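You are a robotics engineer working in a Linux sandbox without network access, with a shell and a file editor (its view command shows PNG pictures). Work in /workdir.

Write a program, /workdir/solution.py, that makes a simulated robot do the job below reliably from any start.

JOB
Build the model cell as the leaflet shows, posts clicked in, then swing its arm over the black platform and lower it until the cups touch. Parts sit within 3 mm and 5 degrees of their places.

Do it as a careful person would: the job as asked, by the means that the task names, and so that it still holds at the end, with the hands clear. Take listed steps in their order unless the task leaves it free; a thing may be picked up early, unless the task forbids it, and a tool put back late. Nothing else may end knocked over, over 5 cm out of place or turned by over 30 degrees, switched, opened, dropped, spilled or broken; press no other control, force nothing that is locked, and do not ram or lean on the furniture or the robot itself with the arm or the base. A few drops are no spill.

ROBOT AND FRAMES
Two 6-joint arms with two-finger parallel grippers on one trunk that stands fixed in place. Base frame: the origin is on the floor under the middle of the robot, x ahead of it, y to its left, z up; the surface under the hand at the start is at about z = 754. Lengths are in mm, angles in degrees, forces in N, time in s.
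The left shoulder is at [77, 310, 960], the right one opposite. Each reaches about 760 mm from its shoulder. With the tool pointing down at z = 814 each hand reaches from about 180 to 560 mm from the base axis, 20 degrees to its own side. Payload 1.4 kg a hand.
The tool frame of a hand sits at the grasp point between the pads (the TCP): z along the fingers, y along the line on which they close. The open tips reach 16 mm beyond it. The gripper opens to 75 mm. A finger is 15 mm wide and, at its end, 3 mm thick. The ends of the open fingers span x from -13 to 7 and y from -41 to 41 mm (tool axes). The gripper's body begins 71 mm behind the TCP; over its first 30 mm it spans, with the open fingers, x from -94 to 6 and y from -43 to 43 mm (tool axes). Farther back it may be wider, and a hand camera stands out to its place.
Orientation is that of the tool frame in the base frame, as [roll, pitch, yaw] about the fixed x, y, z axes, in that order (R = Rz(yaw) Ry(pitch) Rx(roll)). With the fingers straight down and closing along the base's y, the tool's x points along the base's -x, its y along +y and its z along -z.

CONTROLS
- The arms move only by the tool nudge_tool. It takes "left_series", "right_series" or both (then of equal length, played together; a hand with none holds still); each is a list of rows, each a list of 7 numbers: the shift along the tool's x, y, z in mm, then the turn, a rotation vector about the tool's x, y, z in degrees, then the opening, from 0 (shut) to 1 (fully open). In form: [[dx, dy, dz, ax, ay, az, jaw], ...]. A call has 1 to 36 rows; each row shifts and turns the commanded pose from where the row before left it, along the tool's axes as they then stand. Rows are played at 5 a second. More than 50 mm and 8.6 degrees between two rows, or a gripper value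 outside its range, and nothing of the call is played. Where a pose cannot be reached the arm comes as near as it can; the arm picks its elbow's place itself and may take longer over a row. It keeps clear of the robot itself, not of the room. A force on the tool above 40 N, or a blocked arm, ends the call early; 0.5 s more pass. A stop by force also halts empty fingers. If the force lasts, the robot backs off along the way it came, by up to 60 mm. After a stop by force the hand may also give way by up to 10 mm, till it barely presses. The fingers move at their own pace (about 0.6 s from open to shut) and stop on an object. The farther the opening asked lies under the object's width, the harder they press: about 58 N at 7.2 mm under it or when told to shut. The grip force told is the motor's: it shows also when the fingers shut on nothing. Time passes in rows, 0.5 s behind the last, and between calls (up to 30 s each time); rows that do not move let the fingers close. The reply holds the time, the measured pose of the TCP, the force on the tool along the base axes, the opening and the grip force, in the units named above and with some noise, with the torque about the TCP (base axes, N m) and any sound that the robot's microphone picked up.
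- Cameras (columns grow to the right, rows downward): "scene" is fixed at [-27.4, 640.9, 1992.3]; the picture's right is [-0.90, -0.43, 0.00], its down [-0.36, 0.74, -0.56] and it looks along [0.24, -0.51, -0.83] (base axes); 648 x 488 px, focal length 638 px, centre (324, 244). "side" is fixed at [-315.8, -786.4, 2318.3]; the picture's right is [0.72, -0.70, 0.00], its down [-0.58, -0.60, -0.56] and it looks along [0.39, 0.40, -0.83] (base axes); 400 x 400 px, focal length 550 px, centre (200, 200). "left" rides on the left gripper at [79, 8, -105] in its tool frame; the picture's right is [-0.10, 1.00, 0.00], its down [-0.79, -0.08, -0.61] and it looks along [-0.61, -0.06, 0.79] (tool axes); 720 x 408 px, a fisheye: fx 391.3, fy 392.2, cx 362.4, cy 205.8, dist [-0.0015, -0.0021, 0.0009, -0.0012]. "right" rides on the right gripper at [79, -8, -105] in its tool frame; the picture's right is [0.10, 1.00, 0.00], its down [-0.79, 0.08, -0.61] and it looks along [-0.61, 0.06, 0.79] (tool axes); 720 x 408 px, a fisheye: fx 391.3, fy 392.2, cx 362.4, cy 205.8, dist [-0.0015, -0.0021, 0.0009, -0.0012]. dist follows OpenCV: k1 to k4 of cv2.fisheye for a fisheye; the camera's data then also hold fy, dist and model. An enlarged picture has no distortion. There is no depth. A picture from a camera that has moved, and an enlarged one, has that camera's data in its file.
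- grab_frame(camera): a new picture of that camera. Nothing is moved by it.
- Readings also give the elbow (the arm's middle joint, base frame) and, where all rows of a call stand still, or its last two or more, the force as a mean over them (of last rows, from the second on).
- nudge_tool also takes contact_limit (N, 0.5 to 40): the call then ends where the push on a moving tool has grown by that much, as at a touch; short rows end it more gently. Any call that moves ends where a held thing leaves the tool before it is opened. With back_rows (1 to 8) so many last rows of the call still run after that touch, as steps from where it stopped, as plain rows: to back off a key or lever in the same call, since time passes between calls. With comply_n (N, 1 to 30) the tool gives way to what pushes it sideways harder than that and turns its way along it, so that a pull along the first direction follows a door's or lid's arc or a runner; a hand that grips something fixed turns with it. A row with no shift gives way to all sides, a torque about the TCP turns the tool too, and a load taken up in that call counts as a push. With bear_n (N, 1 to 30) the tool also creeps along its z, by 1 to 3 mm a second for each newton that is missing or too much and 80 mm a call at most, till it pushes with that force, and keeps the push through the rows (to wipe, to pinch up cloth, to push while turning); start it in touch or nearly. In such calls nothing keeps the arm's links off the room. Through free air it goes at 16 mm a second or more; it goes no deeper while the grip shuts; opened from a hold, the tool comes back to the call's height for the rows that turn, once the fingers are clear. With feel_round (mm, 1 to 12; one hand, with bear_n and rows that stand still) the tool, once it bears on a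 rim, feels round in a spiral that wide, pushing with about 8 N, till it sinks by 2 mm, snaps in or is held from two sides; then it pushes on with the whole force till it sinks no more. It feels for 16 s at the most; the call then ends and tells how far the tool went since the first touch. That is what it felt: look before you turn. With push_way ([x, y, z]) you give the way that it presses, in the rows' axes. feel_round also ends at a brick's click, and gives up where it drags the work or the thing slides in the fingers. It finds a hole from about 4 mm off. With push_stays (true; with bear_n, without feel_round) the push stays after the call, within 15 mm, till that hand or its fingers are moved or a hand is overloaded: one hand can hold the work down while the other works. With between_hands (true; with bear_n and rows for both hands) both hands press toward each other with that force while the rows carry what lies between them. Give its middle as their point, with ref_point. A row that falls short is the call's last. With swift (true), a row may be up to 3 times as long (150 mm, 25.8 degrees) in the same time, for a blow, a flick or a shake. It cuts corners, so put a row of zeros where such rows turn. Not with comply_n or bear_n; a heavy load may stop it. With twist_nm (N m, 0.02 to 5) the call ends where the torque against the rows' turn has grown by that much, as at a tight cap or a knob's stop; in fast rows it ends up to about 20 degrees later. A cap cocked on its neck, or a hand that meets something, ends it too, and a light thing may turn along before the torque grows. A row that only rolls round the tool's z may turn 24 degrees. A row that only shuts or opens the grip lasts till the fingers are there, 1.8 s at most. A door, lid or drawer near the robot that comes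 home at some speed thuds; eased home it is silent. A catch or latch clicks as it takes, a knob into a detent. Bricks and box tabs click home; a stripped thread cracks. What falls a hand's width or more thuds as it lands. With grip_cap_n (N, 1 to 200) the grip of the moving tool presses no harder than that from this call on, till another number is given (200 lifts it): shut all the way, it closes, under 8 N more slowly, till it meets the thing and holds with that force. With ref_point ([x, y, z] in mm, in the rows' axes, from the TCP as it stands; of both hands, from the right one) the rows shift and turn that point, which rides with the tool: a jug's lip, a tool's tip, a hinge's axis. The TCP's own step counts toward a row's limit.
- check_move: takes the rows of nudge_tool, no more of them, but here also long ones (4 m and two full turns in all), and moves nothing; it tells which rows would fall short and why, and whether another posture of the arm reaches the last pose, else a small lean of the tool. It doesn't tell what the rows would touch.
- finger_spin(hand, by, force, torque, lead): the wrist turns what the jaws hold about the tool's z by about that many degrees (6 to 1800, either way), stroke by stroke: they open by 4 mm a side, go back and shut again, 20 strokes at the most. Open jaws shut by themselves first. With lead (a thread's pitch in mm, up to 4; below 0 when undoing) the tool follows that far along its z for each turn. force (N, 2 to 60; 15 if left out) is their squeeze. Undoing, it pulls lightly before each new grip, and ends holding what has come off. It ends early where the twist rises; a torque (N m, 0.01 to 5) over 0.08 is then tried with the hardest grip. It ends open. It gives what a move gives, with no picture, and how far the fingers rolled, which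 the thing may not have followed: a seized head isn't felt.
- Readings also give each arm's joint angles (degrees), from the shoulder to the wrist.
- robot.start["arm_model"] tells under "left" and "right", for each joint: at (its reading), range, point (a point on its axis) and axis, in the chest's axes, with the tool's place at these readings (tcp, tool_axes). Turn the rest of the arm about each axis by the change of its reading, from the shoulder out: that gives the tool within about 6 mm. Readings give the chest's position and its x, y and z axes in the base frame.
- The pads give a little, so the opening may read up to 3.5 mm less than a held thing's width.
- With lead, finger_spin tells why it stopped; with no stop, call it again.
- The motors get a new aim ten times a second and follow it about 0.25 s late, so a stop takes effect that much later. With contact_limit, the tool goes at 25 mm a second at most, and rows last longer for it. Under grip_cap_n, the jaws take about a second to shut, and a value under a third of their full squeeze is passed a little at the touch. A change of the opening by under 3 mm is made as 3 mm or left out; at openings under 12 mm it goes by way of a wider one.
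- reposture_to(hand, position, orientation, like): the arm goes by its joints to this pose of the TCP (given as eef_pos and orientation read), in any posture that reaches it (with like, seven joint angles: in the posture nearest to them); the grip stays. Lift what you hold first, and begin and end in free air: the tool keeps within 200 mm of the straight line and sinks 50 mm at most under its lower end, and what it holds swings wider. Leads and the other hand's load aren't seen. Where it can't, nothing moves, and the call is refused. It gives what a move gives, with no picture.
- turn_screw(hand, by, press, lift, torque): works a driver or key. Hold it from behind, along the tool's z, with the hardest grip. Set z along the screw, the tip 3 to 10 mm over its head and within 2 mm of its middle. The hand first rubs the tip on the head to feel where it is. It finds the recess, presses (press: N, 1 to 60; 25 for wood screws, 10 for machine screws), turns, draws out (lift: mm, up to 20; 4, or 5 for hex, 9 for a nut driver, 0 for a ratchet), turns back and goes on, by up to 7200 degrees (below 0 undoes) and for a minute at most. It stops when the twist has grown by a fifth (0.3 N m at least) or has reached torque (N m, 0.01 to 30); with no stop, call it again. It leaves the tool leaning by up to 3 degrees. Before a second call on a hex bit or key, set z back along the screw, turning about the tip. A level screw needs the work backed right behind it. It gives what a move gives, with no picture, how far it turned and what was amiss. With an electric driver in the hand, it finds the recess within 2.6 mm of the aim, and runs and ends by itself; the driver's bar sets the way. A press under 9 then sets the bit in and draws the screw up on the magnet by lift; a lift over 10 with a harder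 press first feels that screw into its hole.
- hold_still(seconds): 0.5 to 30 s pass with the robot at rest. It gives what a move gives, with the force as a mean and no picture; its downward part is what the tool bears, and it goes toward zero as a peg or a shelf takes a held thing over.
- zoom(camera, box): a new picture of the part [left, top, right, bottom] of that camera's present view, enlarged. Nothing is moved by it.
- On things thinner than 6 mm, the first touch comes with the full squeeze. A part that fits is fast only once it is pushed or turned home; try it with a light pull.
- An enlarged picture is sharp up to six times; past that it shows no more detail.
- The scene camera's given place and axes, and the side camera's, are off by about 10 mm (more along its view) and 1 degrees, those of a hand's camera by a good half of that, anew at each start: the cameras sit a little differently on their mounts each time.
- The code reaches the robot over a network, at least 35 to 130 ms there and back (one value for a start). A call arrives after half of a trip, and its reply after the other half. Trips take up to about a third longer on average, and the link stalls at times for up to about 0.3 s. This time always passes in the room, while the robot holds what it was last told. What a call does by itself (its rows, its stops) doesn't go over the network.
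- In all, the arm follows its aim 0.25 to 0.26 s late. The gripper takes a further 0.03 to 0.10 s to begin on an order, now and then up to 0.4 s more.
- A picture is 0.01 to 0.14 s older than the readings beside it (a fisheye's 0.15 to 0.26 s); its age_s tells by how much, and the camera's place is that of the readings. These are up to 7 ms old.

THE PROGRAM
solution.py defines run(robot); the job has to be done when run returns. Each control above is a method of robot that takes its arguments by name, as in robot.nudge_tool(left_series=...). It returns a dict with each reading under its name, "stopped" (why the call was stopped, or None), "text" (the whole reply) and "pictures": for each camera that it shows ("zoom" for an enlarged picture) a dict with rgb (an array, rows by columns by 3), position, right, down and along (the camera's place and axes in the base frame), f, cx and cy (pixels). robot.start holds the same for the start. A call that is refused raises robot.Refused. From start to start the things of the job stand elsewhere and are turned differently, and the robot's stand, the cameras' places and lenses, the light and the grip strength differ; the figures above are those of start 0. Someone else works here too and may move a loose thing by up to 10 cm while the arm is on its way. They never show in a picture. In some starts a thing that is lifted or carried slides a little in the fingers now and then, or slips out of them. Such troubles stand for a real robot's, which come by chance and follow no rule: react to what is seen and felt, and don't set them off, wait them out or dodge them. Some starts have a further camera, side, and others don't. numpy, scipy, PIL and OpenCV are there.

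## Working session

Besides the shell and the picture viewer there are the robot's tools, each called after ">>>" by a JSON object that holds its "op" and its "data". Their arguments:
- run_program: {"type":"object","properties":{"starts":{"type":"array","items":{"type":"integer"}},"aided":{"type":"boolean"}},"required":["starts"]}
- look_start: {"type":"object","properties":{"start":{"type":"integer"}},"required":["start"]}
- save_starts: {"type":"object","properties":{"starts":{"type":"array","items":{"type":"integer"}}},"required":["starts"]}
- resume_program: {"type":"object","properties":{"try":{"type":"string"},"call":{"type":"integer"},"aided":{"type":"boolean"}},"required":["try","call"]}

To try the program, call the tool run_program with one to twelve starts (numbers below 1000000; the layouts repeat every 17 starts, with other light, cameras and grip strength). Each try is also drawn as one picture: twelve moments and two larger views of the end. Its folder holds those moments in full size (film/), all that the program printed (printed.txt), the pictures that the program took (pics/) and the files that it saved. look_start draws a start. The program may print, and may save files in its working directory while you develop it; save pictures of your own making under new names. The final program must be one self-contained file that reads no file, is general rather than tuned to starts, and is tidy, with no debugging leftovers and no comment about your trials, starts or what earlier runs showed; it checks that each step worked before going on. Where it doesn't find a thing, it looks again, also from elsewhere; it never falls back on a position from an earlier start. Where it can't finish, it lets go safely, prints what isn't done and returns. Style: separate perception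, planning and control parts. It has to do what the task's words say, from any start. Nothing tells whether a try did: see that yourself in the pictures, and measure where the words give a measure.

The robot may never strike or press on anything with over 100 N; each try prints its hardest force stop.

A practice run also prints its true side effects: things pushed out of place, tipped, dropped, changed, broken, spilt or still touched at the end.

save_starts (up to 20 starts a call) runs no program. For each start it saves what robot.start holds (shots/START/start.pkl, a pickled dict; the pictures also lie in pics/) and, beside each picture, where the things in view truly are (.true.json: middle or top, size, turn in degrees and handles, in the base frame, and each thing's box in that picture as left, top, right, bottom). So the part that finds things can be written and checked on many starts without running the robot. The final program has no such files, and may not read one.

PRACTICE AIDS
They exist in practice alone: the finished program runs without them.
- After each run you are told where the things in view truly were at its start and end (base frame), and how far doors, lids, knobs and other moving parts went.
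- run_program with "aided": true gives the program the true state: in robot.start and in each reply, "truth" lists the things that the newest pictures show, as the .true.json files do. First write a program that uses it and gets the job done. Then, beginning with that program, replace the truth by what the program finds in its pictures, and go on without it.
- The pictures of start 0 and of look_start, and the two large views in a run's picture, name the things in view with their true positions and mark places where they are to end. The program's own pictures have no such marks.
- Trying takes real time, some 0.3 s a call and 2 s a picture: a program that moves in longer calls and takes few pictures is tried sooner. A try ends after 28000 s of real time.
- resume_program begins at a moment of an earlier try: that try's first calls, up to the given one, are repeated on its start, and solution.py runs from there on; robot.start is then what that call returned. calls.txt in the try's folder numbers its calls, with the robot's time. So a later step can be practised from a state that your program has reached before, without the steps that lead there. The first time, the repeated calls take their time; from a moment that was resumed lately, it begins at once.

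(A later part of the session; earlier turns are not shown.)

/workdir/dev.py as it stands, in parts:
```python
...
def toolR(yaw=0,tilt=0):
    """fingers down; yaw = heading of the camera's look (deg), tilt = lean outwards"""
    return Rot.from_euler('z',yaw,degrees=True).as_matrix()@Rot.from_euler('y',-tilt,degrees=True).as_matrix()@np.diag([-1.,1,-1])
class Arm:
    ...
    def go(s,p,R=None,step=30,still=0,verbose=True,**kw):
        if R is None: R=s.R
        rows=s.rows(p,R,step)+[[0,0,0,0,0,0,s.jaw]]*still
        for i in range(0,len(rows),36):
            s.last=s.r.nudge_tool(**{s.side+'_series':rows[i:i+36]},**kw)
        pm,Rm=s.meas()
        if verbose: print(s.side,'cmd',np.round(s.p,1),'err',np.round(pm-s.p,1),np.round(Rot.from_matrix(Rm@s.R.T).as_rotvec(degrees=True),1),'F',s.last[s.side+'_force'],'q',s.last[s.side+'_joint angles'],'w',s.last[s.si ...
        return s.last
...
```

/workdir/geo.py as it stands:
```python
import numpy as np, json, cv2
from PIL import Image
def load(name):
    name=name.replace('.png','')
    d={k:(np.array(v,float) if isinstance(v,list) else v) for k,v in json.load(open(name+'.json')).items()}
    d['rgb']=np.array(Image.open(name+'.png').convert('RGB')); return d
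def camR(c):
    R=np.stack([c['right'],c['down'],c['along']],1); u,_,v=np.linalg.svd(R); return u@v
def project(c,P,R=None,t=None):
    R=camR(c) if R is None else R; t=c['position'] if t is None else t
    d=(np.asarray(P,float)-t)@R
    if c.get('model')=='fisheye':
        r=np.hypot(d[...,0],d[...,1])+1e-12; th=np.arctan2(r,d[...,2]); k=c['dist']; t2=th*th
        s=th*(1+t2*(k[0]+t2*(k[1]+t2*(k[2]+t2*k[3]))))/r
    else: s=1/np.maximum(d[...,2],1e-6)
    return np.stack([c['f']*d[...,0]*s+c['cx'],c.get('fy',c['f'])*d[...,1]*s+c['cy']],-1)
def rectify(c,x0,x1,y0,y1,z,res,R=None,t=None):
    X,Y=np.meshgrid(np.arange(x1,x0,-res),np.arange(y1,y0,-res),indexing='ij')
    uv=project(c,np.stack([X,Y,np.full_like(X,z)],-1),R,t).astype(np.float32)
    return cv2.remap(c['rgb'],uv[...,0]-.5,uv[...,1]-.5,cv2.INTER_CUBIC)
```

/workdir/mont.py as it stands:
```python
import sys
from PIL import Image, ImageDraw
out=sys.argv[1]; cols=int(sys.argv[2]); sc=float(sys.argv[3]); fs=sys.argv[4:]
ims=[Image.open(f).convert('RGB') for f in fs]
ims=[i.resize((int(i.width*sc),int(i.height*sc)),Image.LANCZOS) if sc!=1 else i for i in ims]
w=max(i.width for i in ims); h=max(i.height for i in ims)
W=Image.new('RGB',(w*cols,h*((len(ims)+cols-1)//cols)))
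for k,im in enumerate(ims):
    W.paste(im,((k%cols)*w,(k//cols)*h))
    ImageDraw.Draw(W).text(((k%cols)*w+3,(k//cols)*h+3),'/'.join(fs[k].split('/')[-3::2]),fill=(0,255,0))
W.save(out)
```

View /workdir/v/a.png

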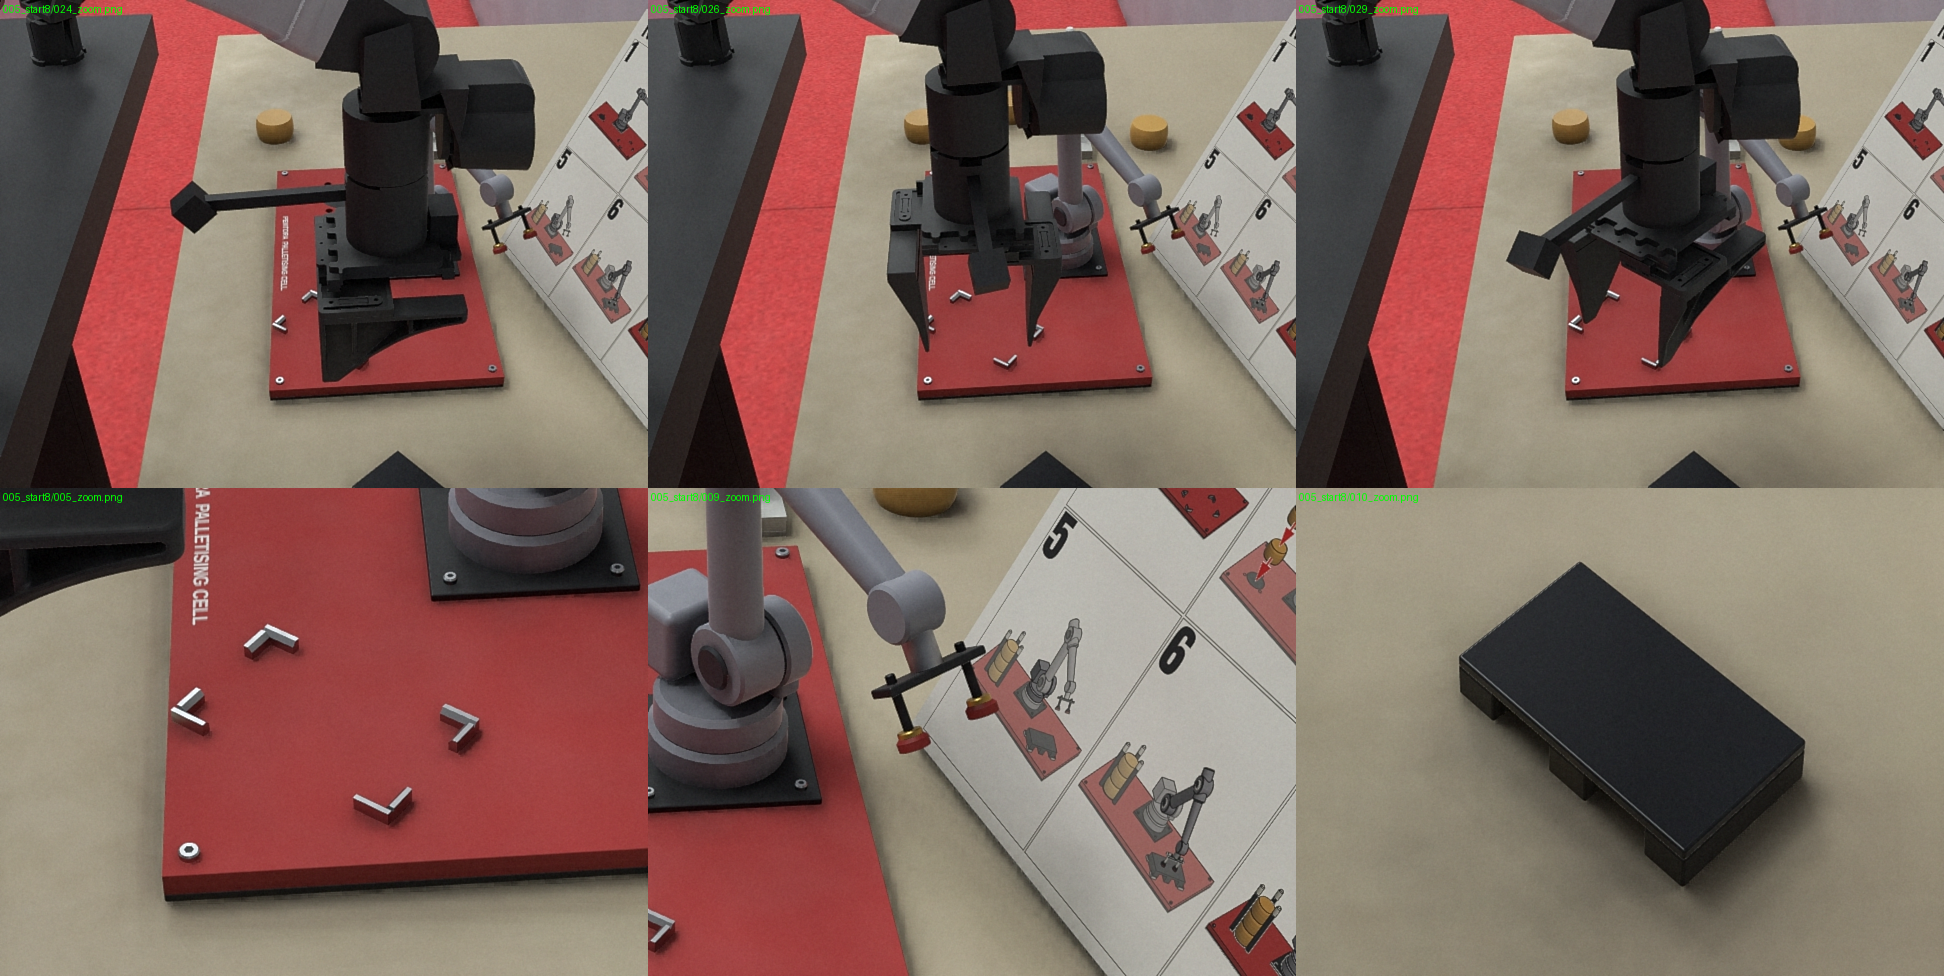

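View /workdir/v/b.png

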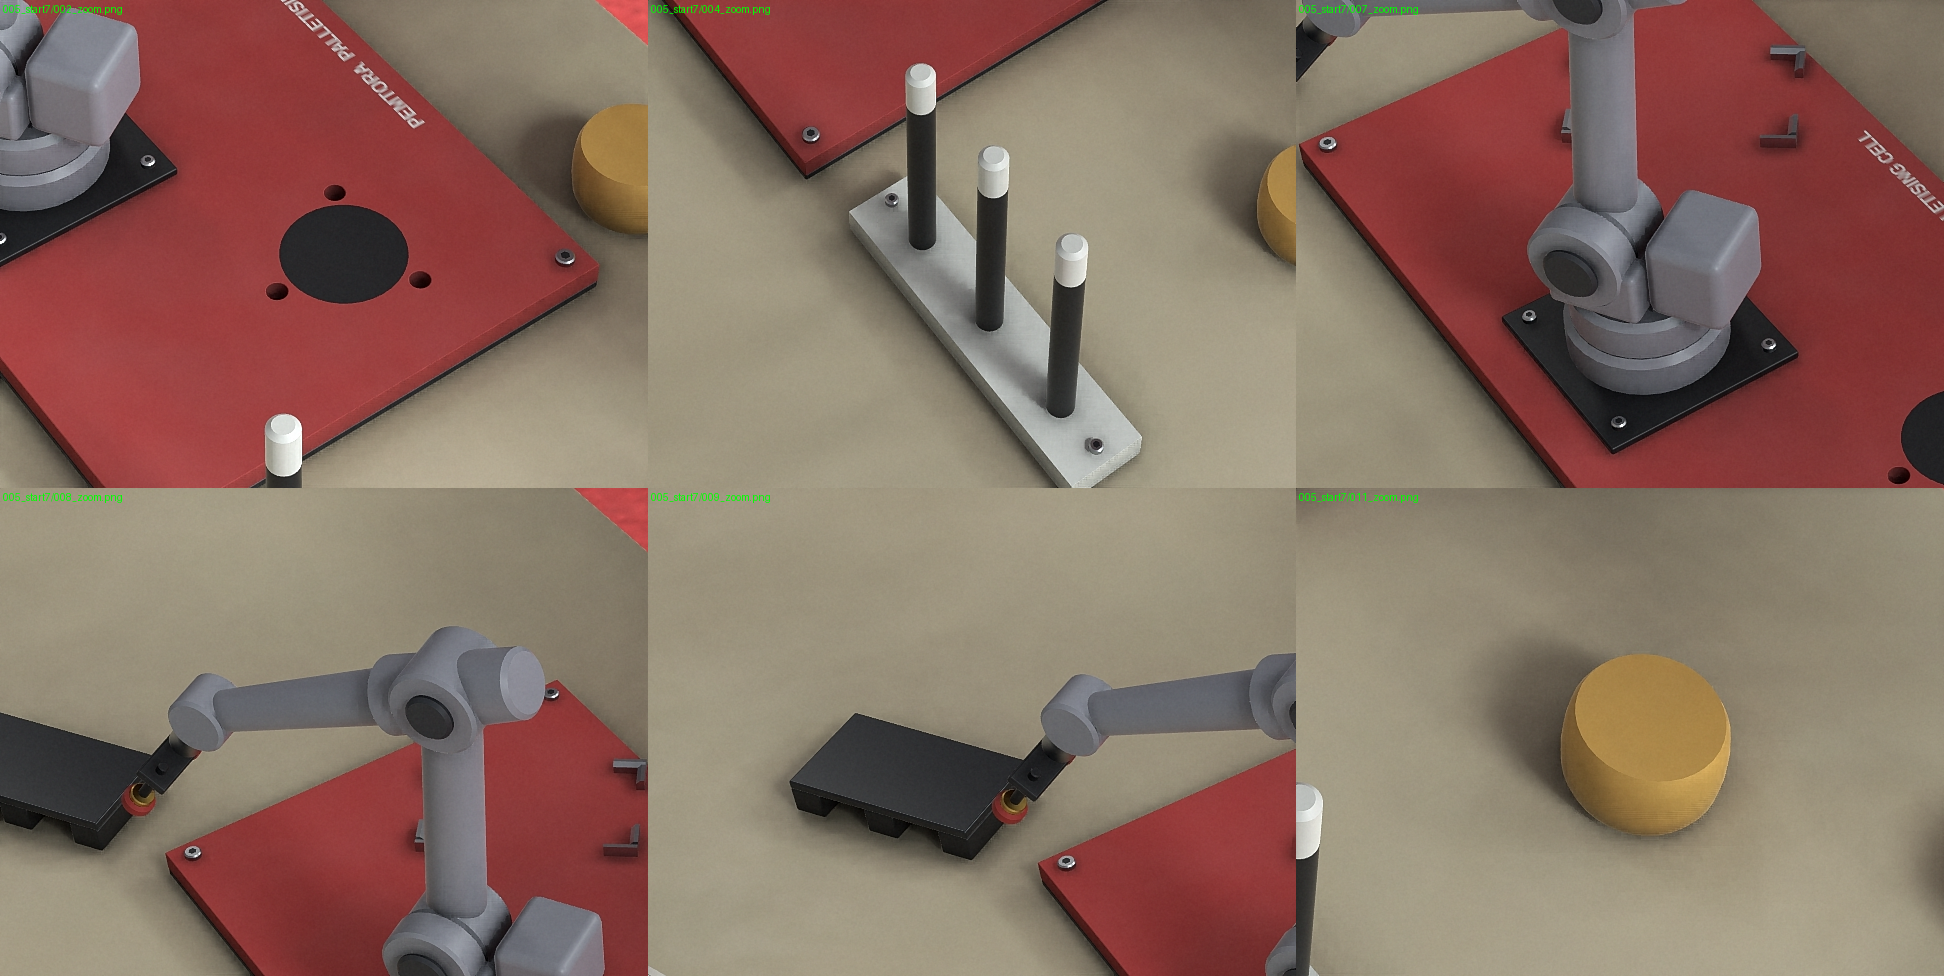

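```bash
cd /workdir; cat > calib0.py <<'E'
from geo import *
import glob
from scipy.optimize import least_squares
from scipy.spatial.transform import Rotation as Rot
def maps(c):
    if 'm' not in c:
        im=cv2.GaussianBlur(c['rgb'].astype(np.float32),(0,0),0.7)
        R,G,B=im[...,0],im[...,1],im[...,2]
        c['m']={'red':(R-np.maximum(G,B))/ (R+20)*1.6,'redl':(R-G)/100,'dark':-im.mean(2)/110,'R':R/110,'yel':(G-B)/60}
    return c['m']
def search(F,u,n,r):
    s=np.arange(-r-1,r+1.01,.5); t=np.stack([-n[:,1],n[:,0]],1)
    pr=0
    for k in (-1,0,1):
        q=(u[:,None]+s[None,:,None]*n[:,None]+k*t[:,None]-.5).astype(np.float32)
        pr=pr+cv2.remap(F,q[...,0],q[...,1],cv2.INTER_LINEAR,borderMode=cv2.BORDER_REPLICATE)/3
    g=pr[:,:-4]-pr[:,4:]; ss=s[2:-2]
    k=np.argmax((g*(1-.5*(ss/r)**2))[:,1:-1],1)+1; i=np.arange(len(u))
    a,b,c=g[i,k-1],g[i,k],g[i,k+1]
    d=ss[k]+.5*np.clip(.5*(a-c)/np.minimum(a-2*b+c,-1e-6),-1,1)
    H,W=F.shape
    ok=(b>.15)&(u[:,0]>3)&(u[:,0]<W-3)&(u[:,1]>3)&(u[:,1]<H-3)
    return d,ok
G0=dict(x0=-155,x1=65,y0=-190,y1=190,zb=-11,dx=-75,dy=120,dr=26,hr=33,hrad=4.5,sq=44,sqz=3,pr=6,ha=0)
def model(g,cam):
    """list of (P, outward 3D dir, map)"""
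    out=[]
    def rect(x0,x1,y0,y1,zt,zb,m,sg=1,n=40):
        s=np.linspace(.04,.96,n)
        for a,b,o in (((x0,y0),(x0,y1),(-1,0)),((x1,y0),(x1,y1),(1,0)),((x0,y0),(x1,y0),(0,-1)),((x0,y1),(x1,y1),(0,1))):
            xy=np.array(a)+s[:,None]*(np.array(b)-a); vis=(cam[:2]-a)@o>0
            out.append((np.c_[xy,np.full(n,zb if vis else zt)],np.tile([*o,0.],(n,1))*sg,m))
    rect(g['x0'],g['x1'],g['y0'],g['y1'],0,g['zb'],'red')
    rect(-g['sq'],g['sq'],-g['sq'],g['sq'],g['sqz'],0,'redl',-1,20)
    def circ(x,y,r,n):
        a=np.linspace(0,2*np.pi,n,endpoint=False); d=np.c_[np.cos(a),np.sin(a),0*a]
        out.append((np.array([x,y,0])+r*d,-d,'R'))
    circ(g['dx'],g['dy'],g['dr'],40)
    for k in range(3):
        a=np.radians(g['ha']+120*k); circ(g['dx']+g['hr']*np.cos(a),g['dy']+g['hr']*np.sin(a),g['hrad'],12)
    for y in (247,295,343):
        v=np.array([45,y])-cam[:2]; v/=np.linalg.norm(v)
        for sg in (1,-1):
            o=np.array([-v[1],v[0],0])*sg; z=np.linspace(15,85,12)
            out.append((np.c_[np.full(12,45),np.full(12,y),z]+g['pr']*o,np.tile(o,(12,1)),'dark'))
    return out
def measure(c,g,R,t,r):
    res=[]
    for P,o,m in model(g,t):
        tan=np.cross(o,[0,0,1.]) if m!='dark' else np.tile([0,0,1.],(len(P),1))
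        u=project(c,P,R,t); T=project(c,P+.1*tan,R,t)-u; n=np.c_[-T[:,1],T[:,0]]; n/=np.linalg.norm(n,axis=1)[:,None]
        n*=np.sign(np.sum(n*(project(c,P+.1*o,R,t)-u),1))[:,None]
        d,ok=search(maps(c)[m],u,n,r); ok&=((P-t)@R)[:,2]>10
        res.append((u+d[:,None]*n,n,ok))
    return [np.concatenate(x) for x in zip(*res)]
def resid(c,g,R,t,ms,tm):
    P=np.concatenate([m[0] for m in model(g,tm)])[ms[2]]
    return np.sum((project(c,P,R,t)-ms[0][ms[2]])*ms[1][ms[2]],1)
if __name__=='__main__':
    groups=[]
    for run,pv,cams in (('005_start7',(495,-75,754),(0,1)),('005_start8',(495,-25,754),(0,1))):
        F=sorted(glob.glob(f'runs/{run}/pics/*zoom.png'))
        for k in cams:
            base=load(f'runs/{run}/pics/000_'+('scene','side')[k])
            groups.append(dict(base=base,ims=[load(f) for f in F[k*10:k*10+6]],R=camR(base),t=base['position']-pv,R0=camR(base),t0=base['position']-pv))
    g=dict(G0)
    def upd(G,x): 
        dR=Rot.from_rotvec(x[:3]*1e-3).as_matrix(); return dR@G['R'],dR@G['t']+x[3:6]
    for G in groups:
        for r,ims in [(25,None)]*3+[(10,None)]*2+[(4,None)]*2+[(8,1),(4,1)]:
            ims=G['ims'] if ims else [G['base']]
            ms=[measure(c,g,G['R'],G['t'],r) for c in ims]
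            f=lambda x:np.concatenate([resid(c,g,*upd(G,x),m,G['t']) for c,m in zip(ims,ms)]+[(upd(G,x)[1]-G['t0'])/20])
            s=least_squares(f,np.zeros(6),loss='cauchy',f_scale=r/4); G['R'],G['t']=upd(G,s.x)
        print(G['t']-G['t0'],np.median(abs(s.fun)))
    keys=list(g)
    for r in (6,4,3,2):
        ms=[[measure(c,g,G['R'],G['t'],r) for c in G['ims']] for G in groups]
        def f(x):
            gg=dict(zip(keys,x[:len(keys)]))
            return np.concatenate([resid(c,gg,*upd(G,x[len(keys)+6*i:]),m,G['t']) for i,G in enumerate(groups) for c,m in zip(G['ims'],ms[i])])
        s=least_squares(f,np.r_[[g[k] for k in keys],np.zeros(6*len(groups))],loss='cauchy',f_scale=r/5)
        g=dict(zip(keys,s.x))
        for i,G in enumerate(groups): G['R'],G['t']=upd(G,s.x[len(keys)+6*i:])
        print({k:round(float(v),2) for k,v in g.items()},np.median(abs(s.fun)),len(s.fun))
    import pickle; pickle.dump([(G['R'],G['t']) for G in groups],open('fixedcams.pkl','wb'))
    for G in groups: print(G['t']-G['t0'],Rot.from_matrix(G['R']@G['R0'].T).as_rotvec(degrees=True))
E
time python3 calib0.py
```

```text
[ -4.50807124 -14.38165843  14.36693787] 0.6655664557585865
[ 1.33031798 28.35458972  7.05044813] 0.3780663179422304
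[15.04161322  5.80554975 -5.48740462] 0.9023849620863826
[ -3.35664037 -19.95026594  -1.00093821] 0.4224333493397834
{'x0': -154.68, 'x1': 64.97, 'y0': -194.7, 'y1': 185.18, 'zb': -10.84, 'dx': -74.87, 'dy': 120.08, 'dr': 26.01, 'hr': 33.2, 'hrad': 4.3, 'sq': 44.69, 'sqz': 3.52, 'pr': 5.88, 'ha': 0.09} 0.1547884418450206 2614
{'x0': -154.72, 'x1': 65.01, 'y0': -194.79, 'y1': 184.62, 'zb': -10.69, 'dx': -74.89, 'dy': 120.11, 'dr': 26.01, 'hr': 33.2, 'hrad': 4.31, 'sq': 44.7, 'sqz': 3.55, 'pr': 5.86, 'ha': 0.07} 0.1507773112203949 2834
{'x0': -154.68, 'x1': 65.0, 'y0': -194.75, 'y1': 184.58, 'zb': -10.71, 'dx': -74.88, 'dy': 120.11, 'dr': 26.0, 'hr': 33.19, 'hrad': 4.31, 'sq': 44.69, 'sqz': 3.55, 'pr': 5.86, 'ha': 0.07} 0.14983376265048648 2822
{'x0': -154.68, 'x1': 65.0, 'y0': -194.73, 'y1': 184.58, 'zb': -10.74, 'dx': -74.87, 'dy': 120.13, 'dr': 26.0, 'hr': 33.18, 'hrad': 4.31, 'sq': 44.7, 'sqz': 3.53, 'pr': 5.87, 'ha': 0.08} 0.14271939897274027 2812
[ 3.93733319 -0.58571037  0.27373556] [-0.34591118 -0.06289759  0.02741927]
[ 6.15476722  5.54779094 -1.04980118] [-0.19409199  0.48108242 -0.36320663]
[  3.86524899  -3.04519739 -16.67077784] [0.52406915 0.24299144 0.30368723]
[ -2.02389431 -14.12815915 -10.78682075] [-0.15643024  0.08535176 -0.00271013]
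real	0m18.527s
user	0m21.179s
sys	0m0.336s
```

```bash
cd /workdir; cat > t1.py <<'E'
from geo import *
import glob,pickle
C=pickle.load(open('fixedcams.pkl','rb'))
F7=sorted(glob.glob('runs/005_start7/pics/*zoom.png')); F8=sorted(glob.glob('runs/005_start8/pics/*zoom.png'))
def warp(c,Rt,o,a,b,ar,br,res,step=10):
    A,B=np.meshgrid(np.arange(*ar,res),np.arange(br[1],br[0],-res))
    P=np.array(o)+A[...,None]*np.array(a)+B[...,None]*np.array(b)
    uv=project(c,P,*Rt).astype(np.float32)
    im=cv2.remap(c['rgb'],uv[...,0]-.5,uv[...,1]-.5,cv2.INTER_CUBIC)
    ov=im.copy()
    for x in range(-400,400,step):
        cv2.line(ov,(int(round((x-ar[0])/res)),0),(int(round((x-ar[0])/res)),2000),(0,255,0) if x%50 else (255,255,0),1)
        cv2.line(ov,(0,int(round((br[1]-x)/res))),(2000,int(round((br[1]-x)/res))),(0,255,0) if x%50 else (255,255,0),1)
    return cv2.addWeighted(im,.7,ov,.3,0)
if __name__=='__main__':
    h=np.radians(-128); r=np.array([np.cos(h),np.sin(h),0]); t=np.array([-r[1],r[0],0])
    ims=[warp(load(f),C[k],[0,0,z],t,r,(-65,65),(100,190),.2) for f,k in ((F8[3],2),(F7[3],0)) for z in (0,6)]
    Image.fromarray(np.vstack([np.hstack(ims[:2]),np.hstack(ims[2:])])).save('v/a.png')
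    h=np.radians(-58); r=np.array([np.cos(h),np.sin(h),0])
    z=np.array([0,0,1.])
    ims=[warp(load(f),C[k],[0,0,0],r,z,(-80,220),(-10,260),.45) for f,k in ((F7[6],0),(F7[16],1),(F8[16],3))]
    Image.fromarray(np.hstack(ims)).save('v/b.png')
    print([c[1] for c in C])
E
python3 t1.py
```

```text
[array([344.53733319, 674.91428963, 810.97373556]), array([-318.64523278, -598.05220906,  809.75019882]), array([ -91.53475101, -784.74519739,  606.62922216]), array([  4.87610569, 889.67184085, 613.31317925])]
```

View /workdir/v/a.png

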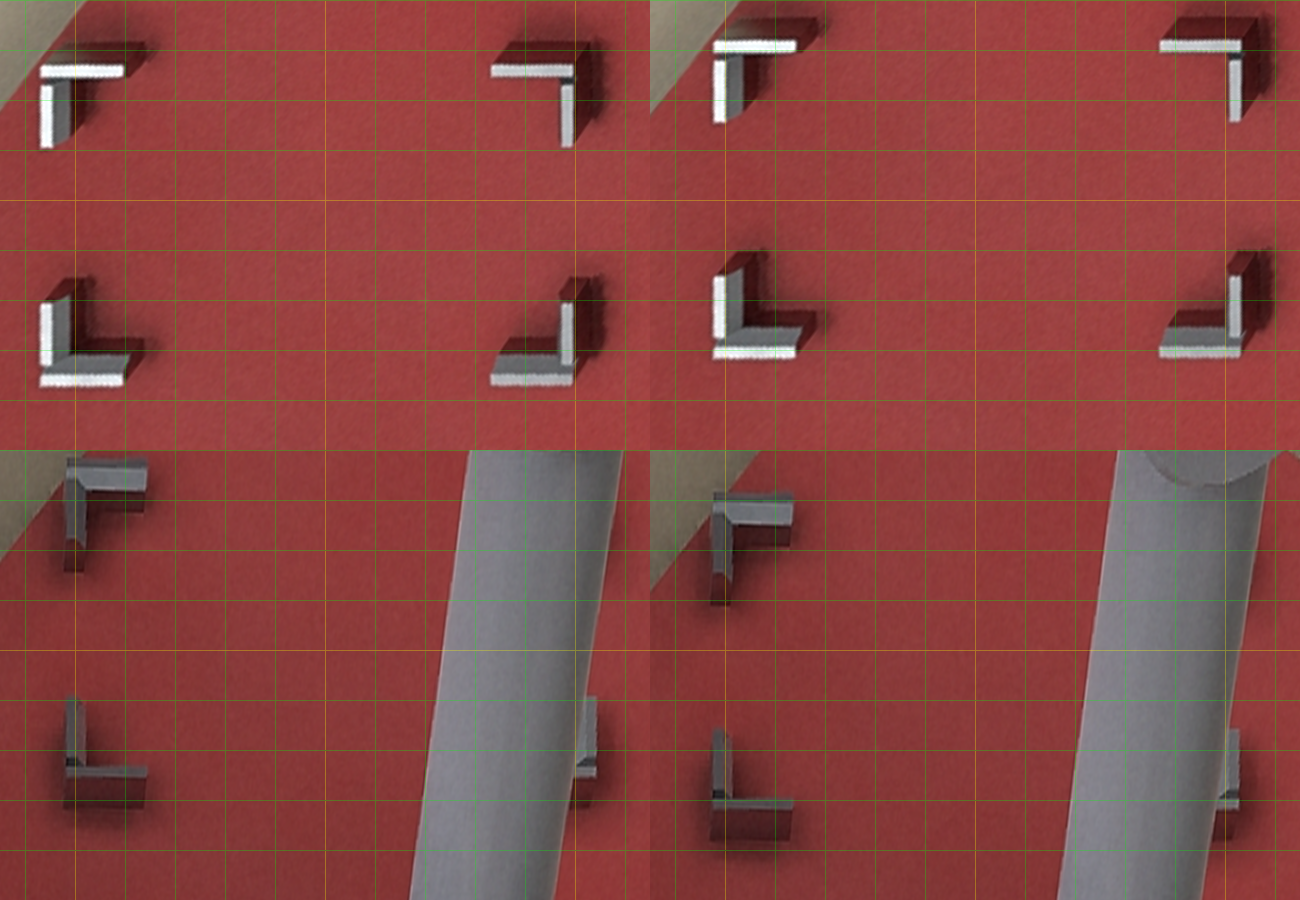

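View /workdir/v/b.png

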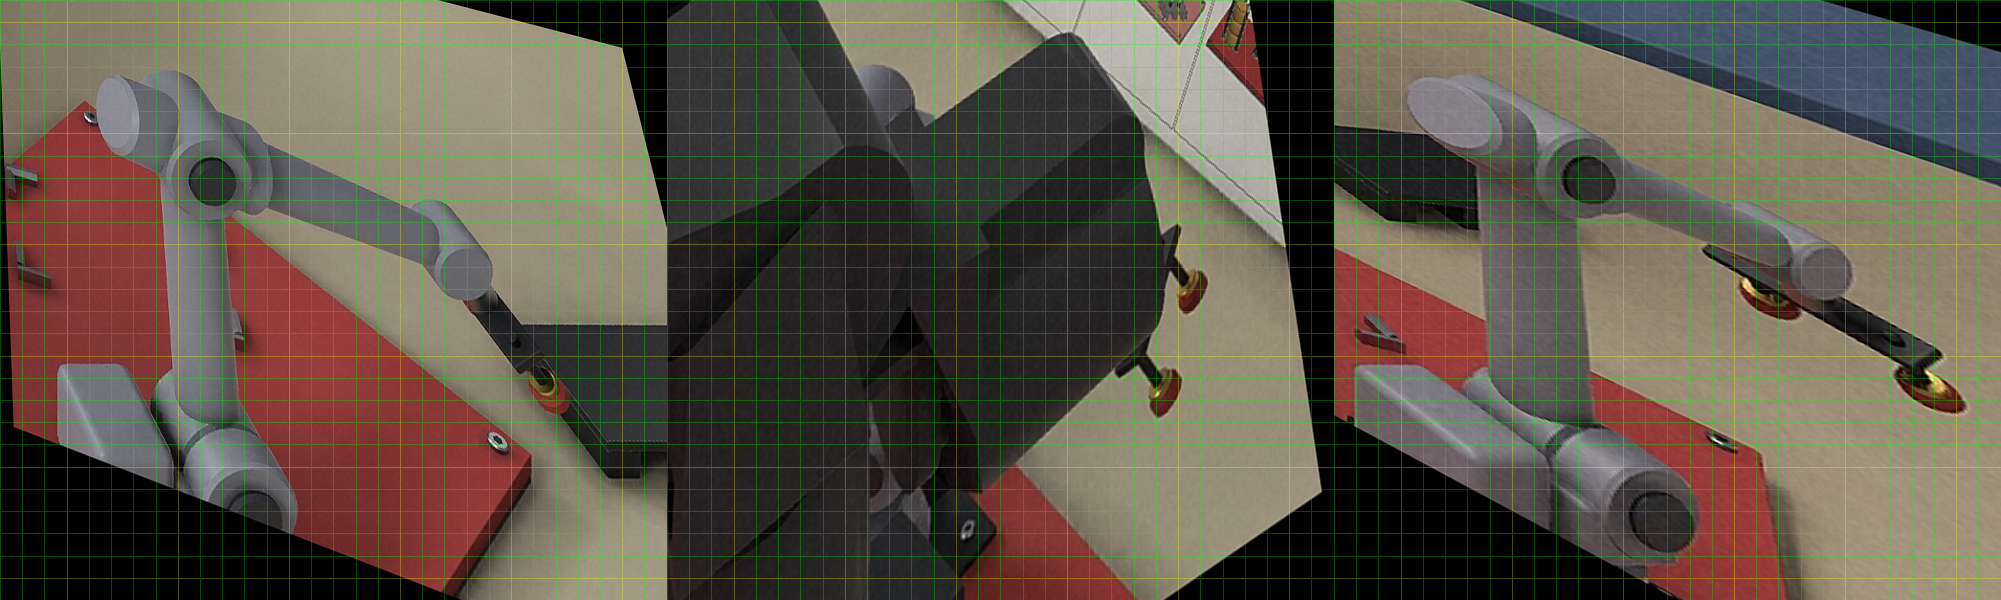

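```bash
cd /workdir
cat > body.py <<'E'
def run(robot):
    L=Arm(robot,'left');R=Arm(robot,'right')
    T=robot.start['truth']
    pv=np.array([t for t in T if 'turret' in t['name']][0]['pivot'])
    rng=np.random.default_rng(1); log=[]
    def shot(A):
        r=robot.grab_frame(camera=A.side)
        log.append(dict(side=A.side,cmd=(A.p,A.R),r={k:v for k,v in r.items() if k not in('truth',)}))
    R.go([280,-350,1000],toolR(0,0))
    L.go([300,250,990],toolR(0,10))
    for i in range(22):
        p=pv+np.array([-75,120,0])+[rng.uniform(-60,20),rng.uniform(0,110),0]
        p[2]=rng.uniform(890,980)
        az=np.degrees(np.arctan2(p[1]-300,p[0]-60))
        Rr=toolR(az,rng.uniform(0,20))@Rot.from_euler('z',rng.uniform(-30,60),degrees=True).as_matrix()
        if i%3==2: p=L.p+rng.uniform(-8,8,3); Rr=L.R@Rot.from_rotvec(rng.uniform(-2,2,3),degrees=True).as_matrix()
        L.go(p,Rr,still=2); shot(L)
    L.go([300,350,990],toolR(0,10))
    for i in range(16):
        p=pv+np.array([-110,-140,0])+[rng.uniform(-50,20),rng.uniform(-100,0),0]
        p[2]=rng.uniform(800,950)
        az=np.degrees(np.arctan2(p[1]+300,p[0]-60))
        Rr=toolR(az,rng.uniform(-10,10))@Rot.from_euler('z',rng.uniform(-60,10),degrees=True).as_matrix()
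        if i%3==2: p=R.p+rng.uniform(-8,8,3); Rr=R.R@Rot.from_rotvec(rng.uniform(-2,2,3),degrees=True).as_matrix()
        R.go(p,Rr,still=2); shot(R)
    pickle.dump(dict(log=log,pv=pv,model=robot.start['arm_model']),open('log.pkl','wb'))
E
cat dev.py body.py > solution.py
```

```text
(no output)
```

>>> {"op": "run_program", "data": {"starts": [1,9,14], "aided": true}}

```text
start 1: the program ran to its end; ended at 77 s after 79 calls; force stops 0; side effects: none; picture: runs/006_start1/film.png
truly, at the start (base frame, mm): model platform middle [378.0, -370.0, 749.0], turned -37.0 degrees; model cheese middle [349.0, 251.0, 755.0], turned -124.0 degrees; model cheese middle [564.0, 147.0, 755.0], turned 50.0 degrees; model cheese middle [575.0, 295.0, 755.0], turned -65.0 degrees; magazine post middle [490.0, 268.0, 808.0], turned -90.0 degrees; magazine post middle [490.0, 220.0, 808.0], turned -90.0 degrees; magazine post middle [490.0, 172.0, 808.0], turned -90.0 degrees; model arm middle [458.0, -96.0, 907.0], turned to 35.0 degrees (shut -6.0, open 40.0); model arm turret middle [446.0, -65.0, 803.0], turned to 70.0 degrees (shut -25.0, open 85.0); model cell leaflet middle [649.0, -191.0, 873.0], turned -84.0 degrees
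truly, at the end (base frame, mm): model platform middle [378.0, -370.0, 749.0], turned -37.0 degrees; model cheese middle [349.0, 251.0, 755.0], turned -124.0 degrees; model cheese middle [564.0, 147.0, 755.0], turned 50.0 degrees; model cheese middle [575.0, 295.0, 755.0], turned -65.0 degrees; magazine post middle [490.0, 268.0, 808.0], turned -90.0 degrees; magazine post middle [490.0, 220.0, 808.0], turned -90.0 degrees; magazine post middle [490.0, 172.0, 808.0], turned -90.0 degrees; model arm middle [458.0, -96.0, 907.0], turned to 35.0 degrees (shut -6.0, open 40.0); model arm turret middle [446.0, -65.0, 803.0], turned to 70.0 degrees (shut -25.0, open 85.0); model cell leaflet middle [649.0, -191.0, 873.0], turned -84.0 degrees
truly, parts that move: model arm turns from -6 (shut) to 40 (open) degrees: 35 at the start, 35 to 35 on the way, 35 at the end; model arm turret turns from -25 (shut) to 85 (open) degrees: 70 at the start, 70 to 70 on the way, 70 at the end
.7 -1.3] [ 0.3 -0.  -0.1] F [-2.4, -1.5, -1.7] q [-11.0, -5.4, 0.0, 106.8, 68.6, 88.3, -11.1] w 74.9 None []
right cmd [ 305.7 -230.3  818.7] err [-0.1 -0.7  1.4] [ 0.1  0.1 -0.3] F [-1.0, -0.7, 1.5] q [22.4, 10.9, 0.0, 131.3, 33.1, 90.5, -40.0] w 74.9 None []
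right cmd [ 312.5 -291.8  926.2] err [-0.1  0.1 -0.7] [-0.  -0.2  0.1] F [0.2, 0.1, -0.3] q [0.7, 8.5, 0.0, 108.4, 65.2, 90.1, 7.0] w 74.9 None []
right cmd [ 319.5 -296.6  934. ] err [-0.3  0.5  1.3] [ 0.2 -0.4  0. ] F [-1.2, -0.7, -0.6] q [0.2, 8.9, 0.0, 105.5, 67.0, 90.9, 7.2] w 74.9 None []
right cmd [ 311.7 -276.9  875.6] err [ 0.4 -0.5  2.1] [ 0.2 -0.3 -0.4] F [0.5, 0.2, 0.5] q [8.4, 18.0, 0.0, 109.8, 61.5, 89.3, -22.0] w 74.9 None []
right cmd [ 353.  -286.5  912.2] err [ 1.1  1.6 -1.6] [ 0.2  0.1 -0. ] F [1.4, 0.0, -1.2] q [8.2, 14.9, 0.0, 103.7, 62.5, 89.7, -39.8] w 74.9 None []
right cmd [ 358.6 -284.8  917.1] err [-0.2  0.3 -1.5] [-0.1 -0.   0.1] F [0.2, 0.3, -1.3] q [8.3, 14.9, 0.0, 102.5, 63.0, 90.0, -38.8] w 74.9 None []
right cmd [ 286.9 -270.3  855.8] err [ 1.  -1.2  0.3] [-0.2  0.1 -0.1] F [1.7, -0.5, 0.6] q [14.7, 5.2, 0.0, 128.7, 46.7, 90.0, -43.6] w 74.9 None []
right cmd [ 300.6 -258.8  858.2] err [-0.6 -1.3 -0.2] [-0.   0.2 -0. ] F [-0.3, -0.1, 0.2] q [12.3, 4.5, 0.0, 128.2, 41.7, 90.3, -15.0] w 74.9 None []
right cmd [ 296.6 -265.6  865.6] err [-1.  -0.7 -0.6] [0.2 0.3 0. ] F [0.3, 0.5, -0.4] q [11.3, 3.5, 0.0, 127.5, 44.3, 90.4, -15.9] w 74.9 None []
right cmd [ 327.8 -311.6  828. ] err [-0.2 -0.3  1.3] [ 0.  -0.   0.1] F [-1.8, 0.9, 0.5] q [0.3, 14.8, 0.0, 123.6, 38.0, 90.1, -17.3] w 74.9 None []
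right cmd [ 296.1 -219.8  823.2] err [ 0.7 -0.1 -0.6] [ 0.1 -0.1 -0.1] F [0.8, 0.2, 0.2] q [25.5, 12.9, 0.0, 128.5, 38.1, 89.9, -43.1] w 74.9 None []
right cmd [ 291.2 -219.2  822.4] err [ 1.1 -0.1 -0.8] [ 0.2 -0.1 -0.1] F [-0.4, -0.1, -0.2] q [27.5, 12.9, 0.0, 129.3, 37.7, 92.5, -39.9] w 74.9 None []
right cmd [ 332.  -230.5  940.8] err [ 0.2 -0.6 -0.4] [-0.3 -0.3 -0.2] F [-0.2, -0.3, -0.8] q [20.2, 17.5, 0.0, 95.2, 76.7, 89.3, -45.7] w 74.9 None []
right cmd [ 310.2 -305.6  889.9] err [-0.3  1.   0.4] [0.1 0.1 0.2] F [0.3, -0.1, 0.3] q [4.5, 10.9, 0.0, 114.3, 59.7, 89.4, -36.0] w 74.9 None []
right cmd [ 302.8 -306.8  892.9] err [ 0.7  1.2 -0.9] [ 0.  -0.1 -0.2] F [1.2, 0.7, 1.0] q [3.8, 9.4, 0.0, 115.6, 60.1, 88.2, -38.2] w 74.9 None []
right cmd [ 290.7 -293.4  862.2] err [-0.7  0.4  0.5] [0.2 0.1 0.4] F [-0.8, -0.3, -0.6] q [1.4, 7.6, 0.0, 124.3, 48.8, 89.8, 1.3] w 74.9 None []

start 9: the program ran to its end; ended at 77 s after 79 calls; force stops 0; side effects: none; picture: runs/006_start9/film.png
truly, at the start (base frame, mm): model platform middle [358.0, -409.0, 749.0], turned 46.0 degrees; model cheese middle [568.0, 231.0, 755.0], turned 18.0 degrees; model cheese middle [395.0, 167.0, 755.0], turned -136.0 degrees; model cheese middle [296.0, 110.0, 755.0], turned 142.0 degrees; magazine post middle [490.0, 218.0, 808.0], turned -90.0 degrees; magazine post middle [490.0, 170.0, 808.0], turned -90.0 degrees; magazine post middle [490.0, 122.0, 808.0], turned -90.0 degrees; model arm middle [458.0, -146.0, 907.0], turned to 35.0 degrees (shut -6.0, open 40.0); model arm turret middle [446.0, -115.0, 803.0], turned to 70.0 degrees (shut -25.0, open 85.0); model cell leaflet middle [733.0, -100.0, 873.0], turned -87.0 degrees
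truly, at the end (base frame, mm): model platform middle [402.0, -494.0, 749.0], turned 45.0 degrees; model cheese middle [568.0, 231.0, 755.0], turned 18.0 degrees; model cheese middle [395.0, 167.0, 755.0], turned -136.0 degrees; model cheese middle [296.0, 110.0, 755.0], turned 142.0 degrees; magazine post middle [490.0, 218.0, 808.0], turned -90.0 degrees; magazine post middle [490.0, 170.0, 808.0], turned -90.0 degrees; magazine post middle [490.0, 122.0, 808.0], turned -90.0 degrees; model arm middle [458.0, -146.0, 907.0], turned to 35.0 degrees (shut -6.0, open 40.0); model arm turret middle [446.0, -115.0, 803.0], turned to 70.0 degrees (shut -25.0, open 85.0)
truly, parts that move: model arm turns from -6 (shut) to 40 (open) degrees: 35 at the start, 35 to 35 on the way, 35 at the end; model arm turret turns from -25 (shut) to 85 (open) degrees: 70 at the start, 70 to 70 on the way, 70 at the end
 -4.3] [-0.  -0.8 -1.5] F [-1.1, -0.2, -1.5] q [-12.6, -4.7, 0.0, 106.9, 67.3, 87.4, -13.8] w 75.0 None []
right cmd [ 305.7 -280.3  818.7] err [-0.8 -0.5  0.4] [ 0.3  0.  -0.2] F [-0.2, -1.4, 0.6] q [11.3, 9.2, 0.0, 133.7, 32.4, 90.3, -39.9] w 75.0 None []
right cmd [ 312.5 -341.8  926.2] err [-1.   0.8 -1. ] [-0.1 -0.   0.1] F [-1.1, 0.7, -1.1] q [-10.4, 9.0, 0.0, 107.8, 65.3, 90.1, 7.1] w 75.0 None []
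right cmd [ 319.5 -346.6  934. ] err [0.1 1.2 0.1] [ 0.1 -0.3  0.3] F [-1.0, 0.6, 0.0] q [-10.5, 9.9, 0.0, 104.6, 67.0, 91.0, 7.4] w 75.0 None []
right cmd [ 311.7 -326.9  875.6] err [-0.3 -0.4  1.7] [ 0.1 -0.1 -0.3] F [-0.8, -0.7, 1.5] q [-2.8, 18.2, 0.0, 109.7, 61.6, 89.4, -22.0] w 75.0 None []
right cmd [ 353.  -336.5  912.2] err [ 0.5  1.7 -1.5] [ 0.   0.1 -0.2] F [0.4, 0.3, -0.9] q [-1.4, 15.3, 0.0, 103.2, 62.7, 89.9, -39.5] w 75.0 None []
right cmd [ 358.6 -334.8  917.1] err [-0.4  1.9 -0.7] [0.1 0.1 0.3] F [-0.4, -0.3, -0.3] q [-1.2, 15.3, 0.0, 101.8, 63.3, 89.9, -38.7] w 75.0 None []
right cmd [ 286.9 -320.3  855.8] err [ 0.3  0.7 -0.8] [ 0.2  0.2 -0.1] F [0.0, 0.6, 0.4] q [2.5, 5.1, 0.0, 129.2, 46.4, 89.8, -43.4] w 75.0 None []
right cmd [ 300.6 -308.8  858.2] err [-1.4  1.4 -0.8] [0.2 0.3 0.6] F [0.9, 0.3, -0.6] q [1.0, 3.9, 0.0, 129.0, 41.6, 90.1, -15.1] w 75.0 None []
right cmd [ 296.6 -315.6  865.6] err [-2.1  2.4 -2.1] [0.2 0.4 0. ] F [0.3, 1.3, -0.8] q [0.0, 3.2, 0.0, 128.3, 44.1, 90.5, -15.5] w 75.0 None []
right cmd [ 327.8 -361.6  828. ] err [-0.2  0.1 -0.8] [ 0.1  0.3 -0. ] F [-0.9, 0.6, 1.1] q [-10.2, 16.6, 0.0, 121.8, 38.4, 90.1, -17.3] w 75.0 None []
right cmd [ 296.1 -269.8  823.2] err [-0.4  0.9 -1. ] [ 0.1  0.4 -0.2] F [0.6, 0.0, -0.8] q [14.6, 11.2, 0.0, 130.9, 38.0, 89.9, -42.4] w 75.0 None []
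right cmd [ 291.2 -269.2  822.4] err [-1.  -0.5 -1.3] [ 0.4  0.2 -0. ] F [0.8, -0.9, -0.6] q [16.1, 10.5, 0.0, 132.5, 37.1, 92.2, -40.0] w 75.0 None []
right cmd [ 332.  -280.5  940.8] err [-1.8 -1.   0.7] [-0.2 -0.   0.2] F [-0.7, 0.9, -0.1] q [10.1, 15.4, 0.0, 97.6, 76.5, 89.2, -46.0] w 75.0 None []
right cmd [ 310.2 -355.6  889.9] err [-1.1 -1.1 -1.1] [0.3 0.4 0.2] F [-1.5, 0.3, -0.9] q [-7.4, 12.4, 0.0, 112.9, 59.9, 89.4, -36.5] w 75.0 None []
right cmd [ 302.8 -356.8  892.9] err [ 0.9  0.1 -1.2] [-0.1 -0.2 -0.1] F [0.9, -0.3, -0.3] q [-8.0, 10.8, 0.0, 114.0, 60.3, 88.3, -38.7] w 75.0 None []
right cmd [ 290.7 -343.4  862.2] err [-0.9  1.2 -0.1] [0.4 0.2 0.1] F [0.8, -0.7, 0.3] q [-10.9, 8.7, 0.0, 123.4, 48.9, 89.7, 1.6] w 75.0 None []

start 14: the program ran to its end; ended at 81 s after 79 calls; force stops 0; side effects: none; picture: runs/006_start14/film.png
truly, at the start (base frame, mm): model platform middle [337.0, -279.0, 749.0], turned -87.0 degrees; model cheese middle [242.0, 196.0, 755.0], turned -30.0 degrees; model cheese middle [587.0, 427.0, 755.0], turned -63.0 degrees; model cheese middle [357.0, 411.0, 755.0], turned -123.0 degrees; magazine post middle [490.0, 368.0, 808.0], turned -90.0 degrees; magazine post middle [490.0, 320.0, 808.0], turned -90.0 degrees; magazine post middle [490.0, 272.0, 808.0], turned -90.0 degrees; model arm middle [458.0, 4.0, 907.0], turned to 35.0 degrees (shut -6.0, open 40.0); model arm turret middle [446.0, 35.0, 803.0], turned to 70.0 degrees (shut -25.0, open 85.0)
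truly, at the end (base frame, mm): model platform middle [337.0, -279.0, 749.0], turned -87.0 degrees; model cheese middle [242.0, 196.0, 755.0], turned -30.0 degrees; model cheese middle [587.0, 427.0, 755.0], turned -63.0 degrees; model cheese middle [357.0, 411.0, 755.0], turned -123.0 degrees; magazine post middle [490.0, 368.0, 808.0], turned -90.0 degrees; magazine post middle [490.0, 320.0, 808.0], turned -90.0 degrees; magazine post middle [490.0, 272.0, 808.0], turned -90.0 degrees; model arm middle [458.0, 4.0, 907.0], turned to 35.0 degrees (shut -6.0, open 40.0); model arm turret middle [446.0, 35.0, 803.0], turned to 70.0 degrees (shut -25.0, open 85.0)
truly, parts that move: model arm turns from -6 (shut) to 40 (open) degrees: 35 at the start, 35 to 35 on the way, 35 at the end; model arm turret turns from -25 (shut) to 85 (open) degrees: 70 at the start, 70 to 70 on the way, 70 at the end
[-0.   0.2  0. ] F [-0.7, -0.6, -2.0] q [-11.1, -5.6, 0.0, 107.0, 69.0, 88.1, -11.0] w 75.0 None []
right cmd [ 305.7 -130.3  818.7] err [-1.3 -1.5  0.8] [-0.   0.3 -0.2] F [-0.3, -0.8, 0.4] q [40.3, 19.0, 0.0, 120.8, 35.9, 90.3, -41.0] w 75.0 None []
right cmd [ 312.5 -191.8  926.2] err [-0.5 -0.1 -2.3] [-0.4  0.   0.3] F [0.0, 0.8, -0.3] q [22.3, 13.5, 0.0, 102.8, 66.1, 90.4, 7.1] w 75.0 None []
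right cmd [ 319.5 -196.6  934. ] err [-1.5  0.5 -1.6] [0.  0.1 0.2] F [0.1, 0.1, -0.8] q [21.5, 13.4, 0.0, 100.8, 67.6, 91.1, 6.9] w 75.0 None []
right cmd [ 311.7 -176.9  875.6] err [ 0.2 -0.4  2.1] [-0.1 -0.4 -0.4] F [0.0, -0.4, 0.5] q [29.2, 23.5, 0.0, 102.2, 63.8, 89.7, -22.0] w 75.0 None []
right cmd [ 353.  -186.5  912.2] err [-0.6  0.3 -1.1] [-0.2  0.2 -0.1] F [2.3, 1.3, 0.0] q [26.5, 19.2, 0.0, 98.0, 64.2, 90.1, -39.9] w 75.0 None []
right cmd [ 358.6 -184.8  917.1] err [-0.9 -0.2 -0.1] [-0.2 -0.1  0.1] F [0.2, -0.6, -0.9] q [26.2, 19.2, 0.0, 96.5, 64.7, 90.2, -39.3] w 75.0 None []
right cmd [ 286.9 -170.3  855.8] err [ 0.  -0.9  0. ] [-0.1 -0.  -0.3] F [2.1, 1.1, -0.7] q [36.4, 11.5, 0.0, 121.5, 47.5, 90.1, -44.2] w 75.0 None []
right cmd [ 300.6 -158.8  858.2] err [-1.5 -0.1 -1. ] [-0.1  0.2  0.2] F [-0.1, -0.5, 0.1] q [33.1, 11.7, 0.0, 119.9, 42.9, 90.2, -15.2] w 75.0 None []
right cmd [ 296.6 -165.6  865.6] err [-0.9  0.6 -0.2] [-0.   0.1  0. ] F [0.5, 0.3, -0.9] q [32.7, 10.4, 0.0, 119.6, 45.4, 90.7, -15.2] w 75.0 None []
right cmd [ 327.8 -211.6  828. ] err [-0.2  0.6  1.5] [-0.1 -0.2 -0.1] F [-3.8, -1.5, 0.7] q [21.2, 17.3, 0.0, 120.2, 38.8, 90.3, -17.1] w 75.0 None []
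right cmd [ 296.1 -119.8  823.2] err [ 0.2 -0.4 -0.1] [-0.  -0.1 -0.3] F [0.2, 0.0, 0.6] q [43.2, 21.6, 0.0, 116.4, 41.7, 90.1, -43.9] w 75.0 None []
right cmd [ 291.2 -119.2  822.4] err [0.5 0.7 0.1] [ 0.2 -0.   0. ] F [0.3, 0.5, 0.0] q [45.1, 21.6, 0.0, 116.9, 41.3, 92.4, -41.0] w 75.0 None []
right cmd [ 332.  -130.5  940.8] err [-1.4  0.7  1.5] [-0.1 -0.3 -0.1] F [-1.0, -0.7, 0.4] q [37.5, 26.1, 0.0, 82.7, 80.5, 89.4, -46.1] w 75.0 None []
right cmd [ 310.2 -205.6  889.9] err [-0.1  1.3 -0.4] [-0.2  0.1  0.4] F [0.8, 0.6, -0.1] q [26.3, 14.7, 0.0, 109.8, 60.5, 89.7, -36.3] w 75.0 None []
right cmd [ 302.8 -206.8  892.9] err [ 0.6  0.9 -0.1] [-0.1 -0.1 -0. ] F [2.5, 1.6, 1.0] q [26.0, 13.0, 0.0, 111.0, 61.1, 88.3, -38.1] w 75.0 None []
right cmd [ 290.7 -193.4  862.2] err [-0.6  1.3 -1.3] [0.  0.3 0.4] F [-0.4, -0.2, 0.0] q [24.8, 12.8, 0.0, 118.5, 49.6, 89.9, 1.5] w 75.0 None []
```

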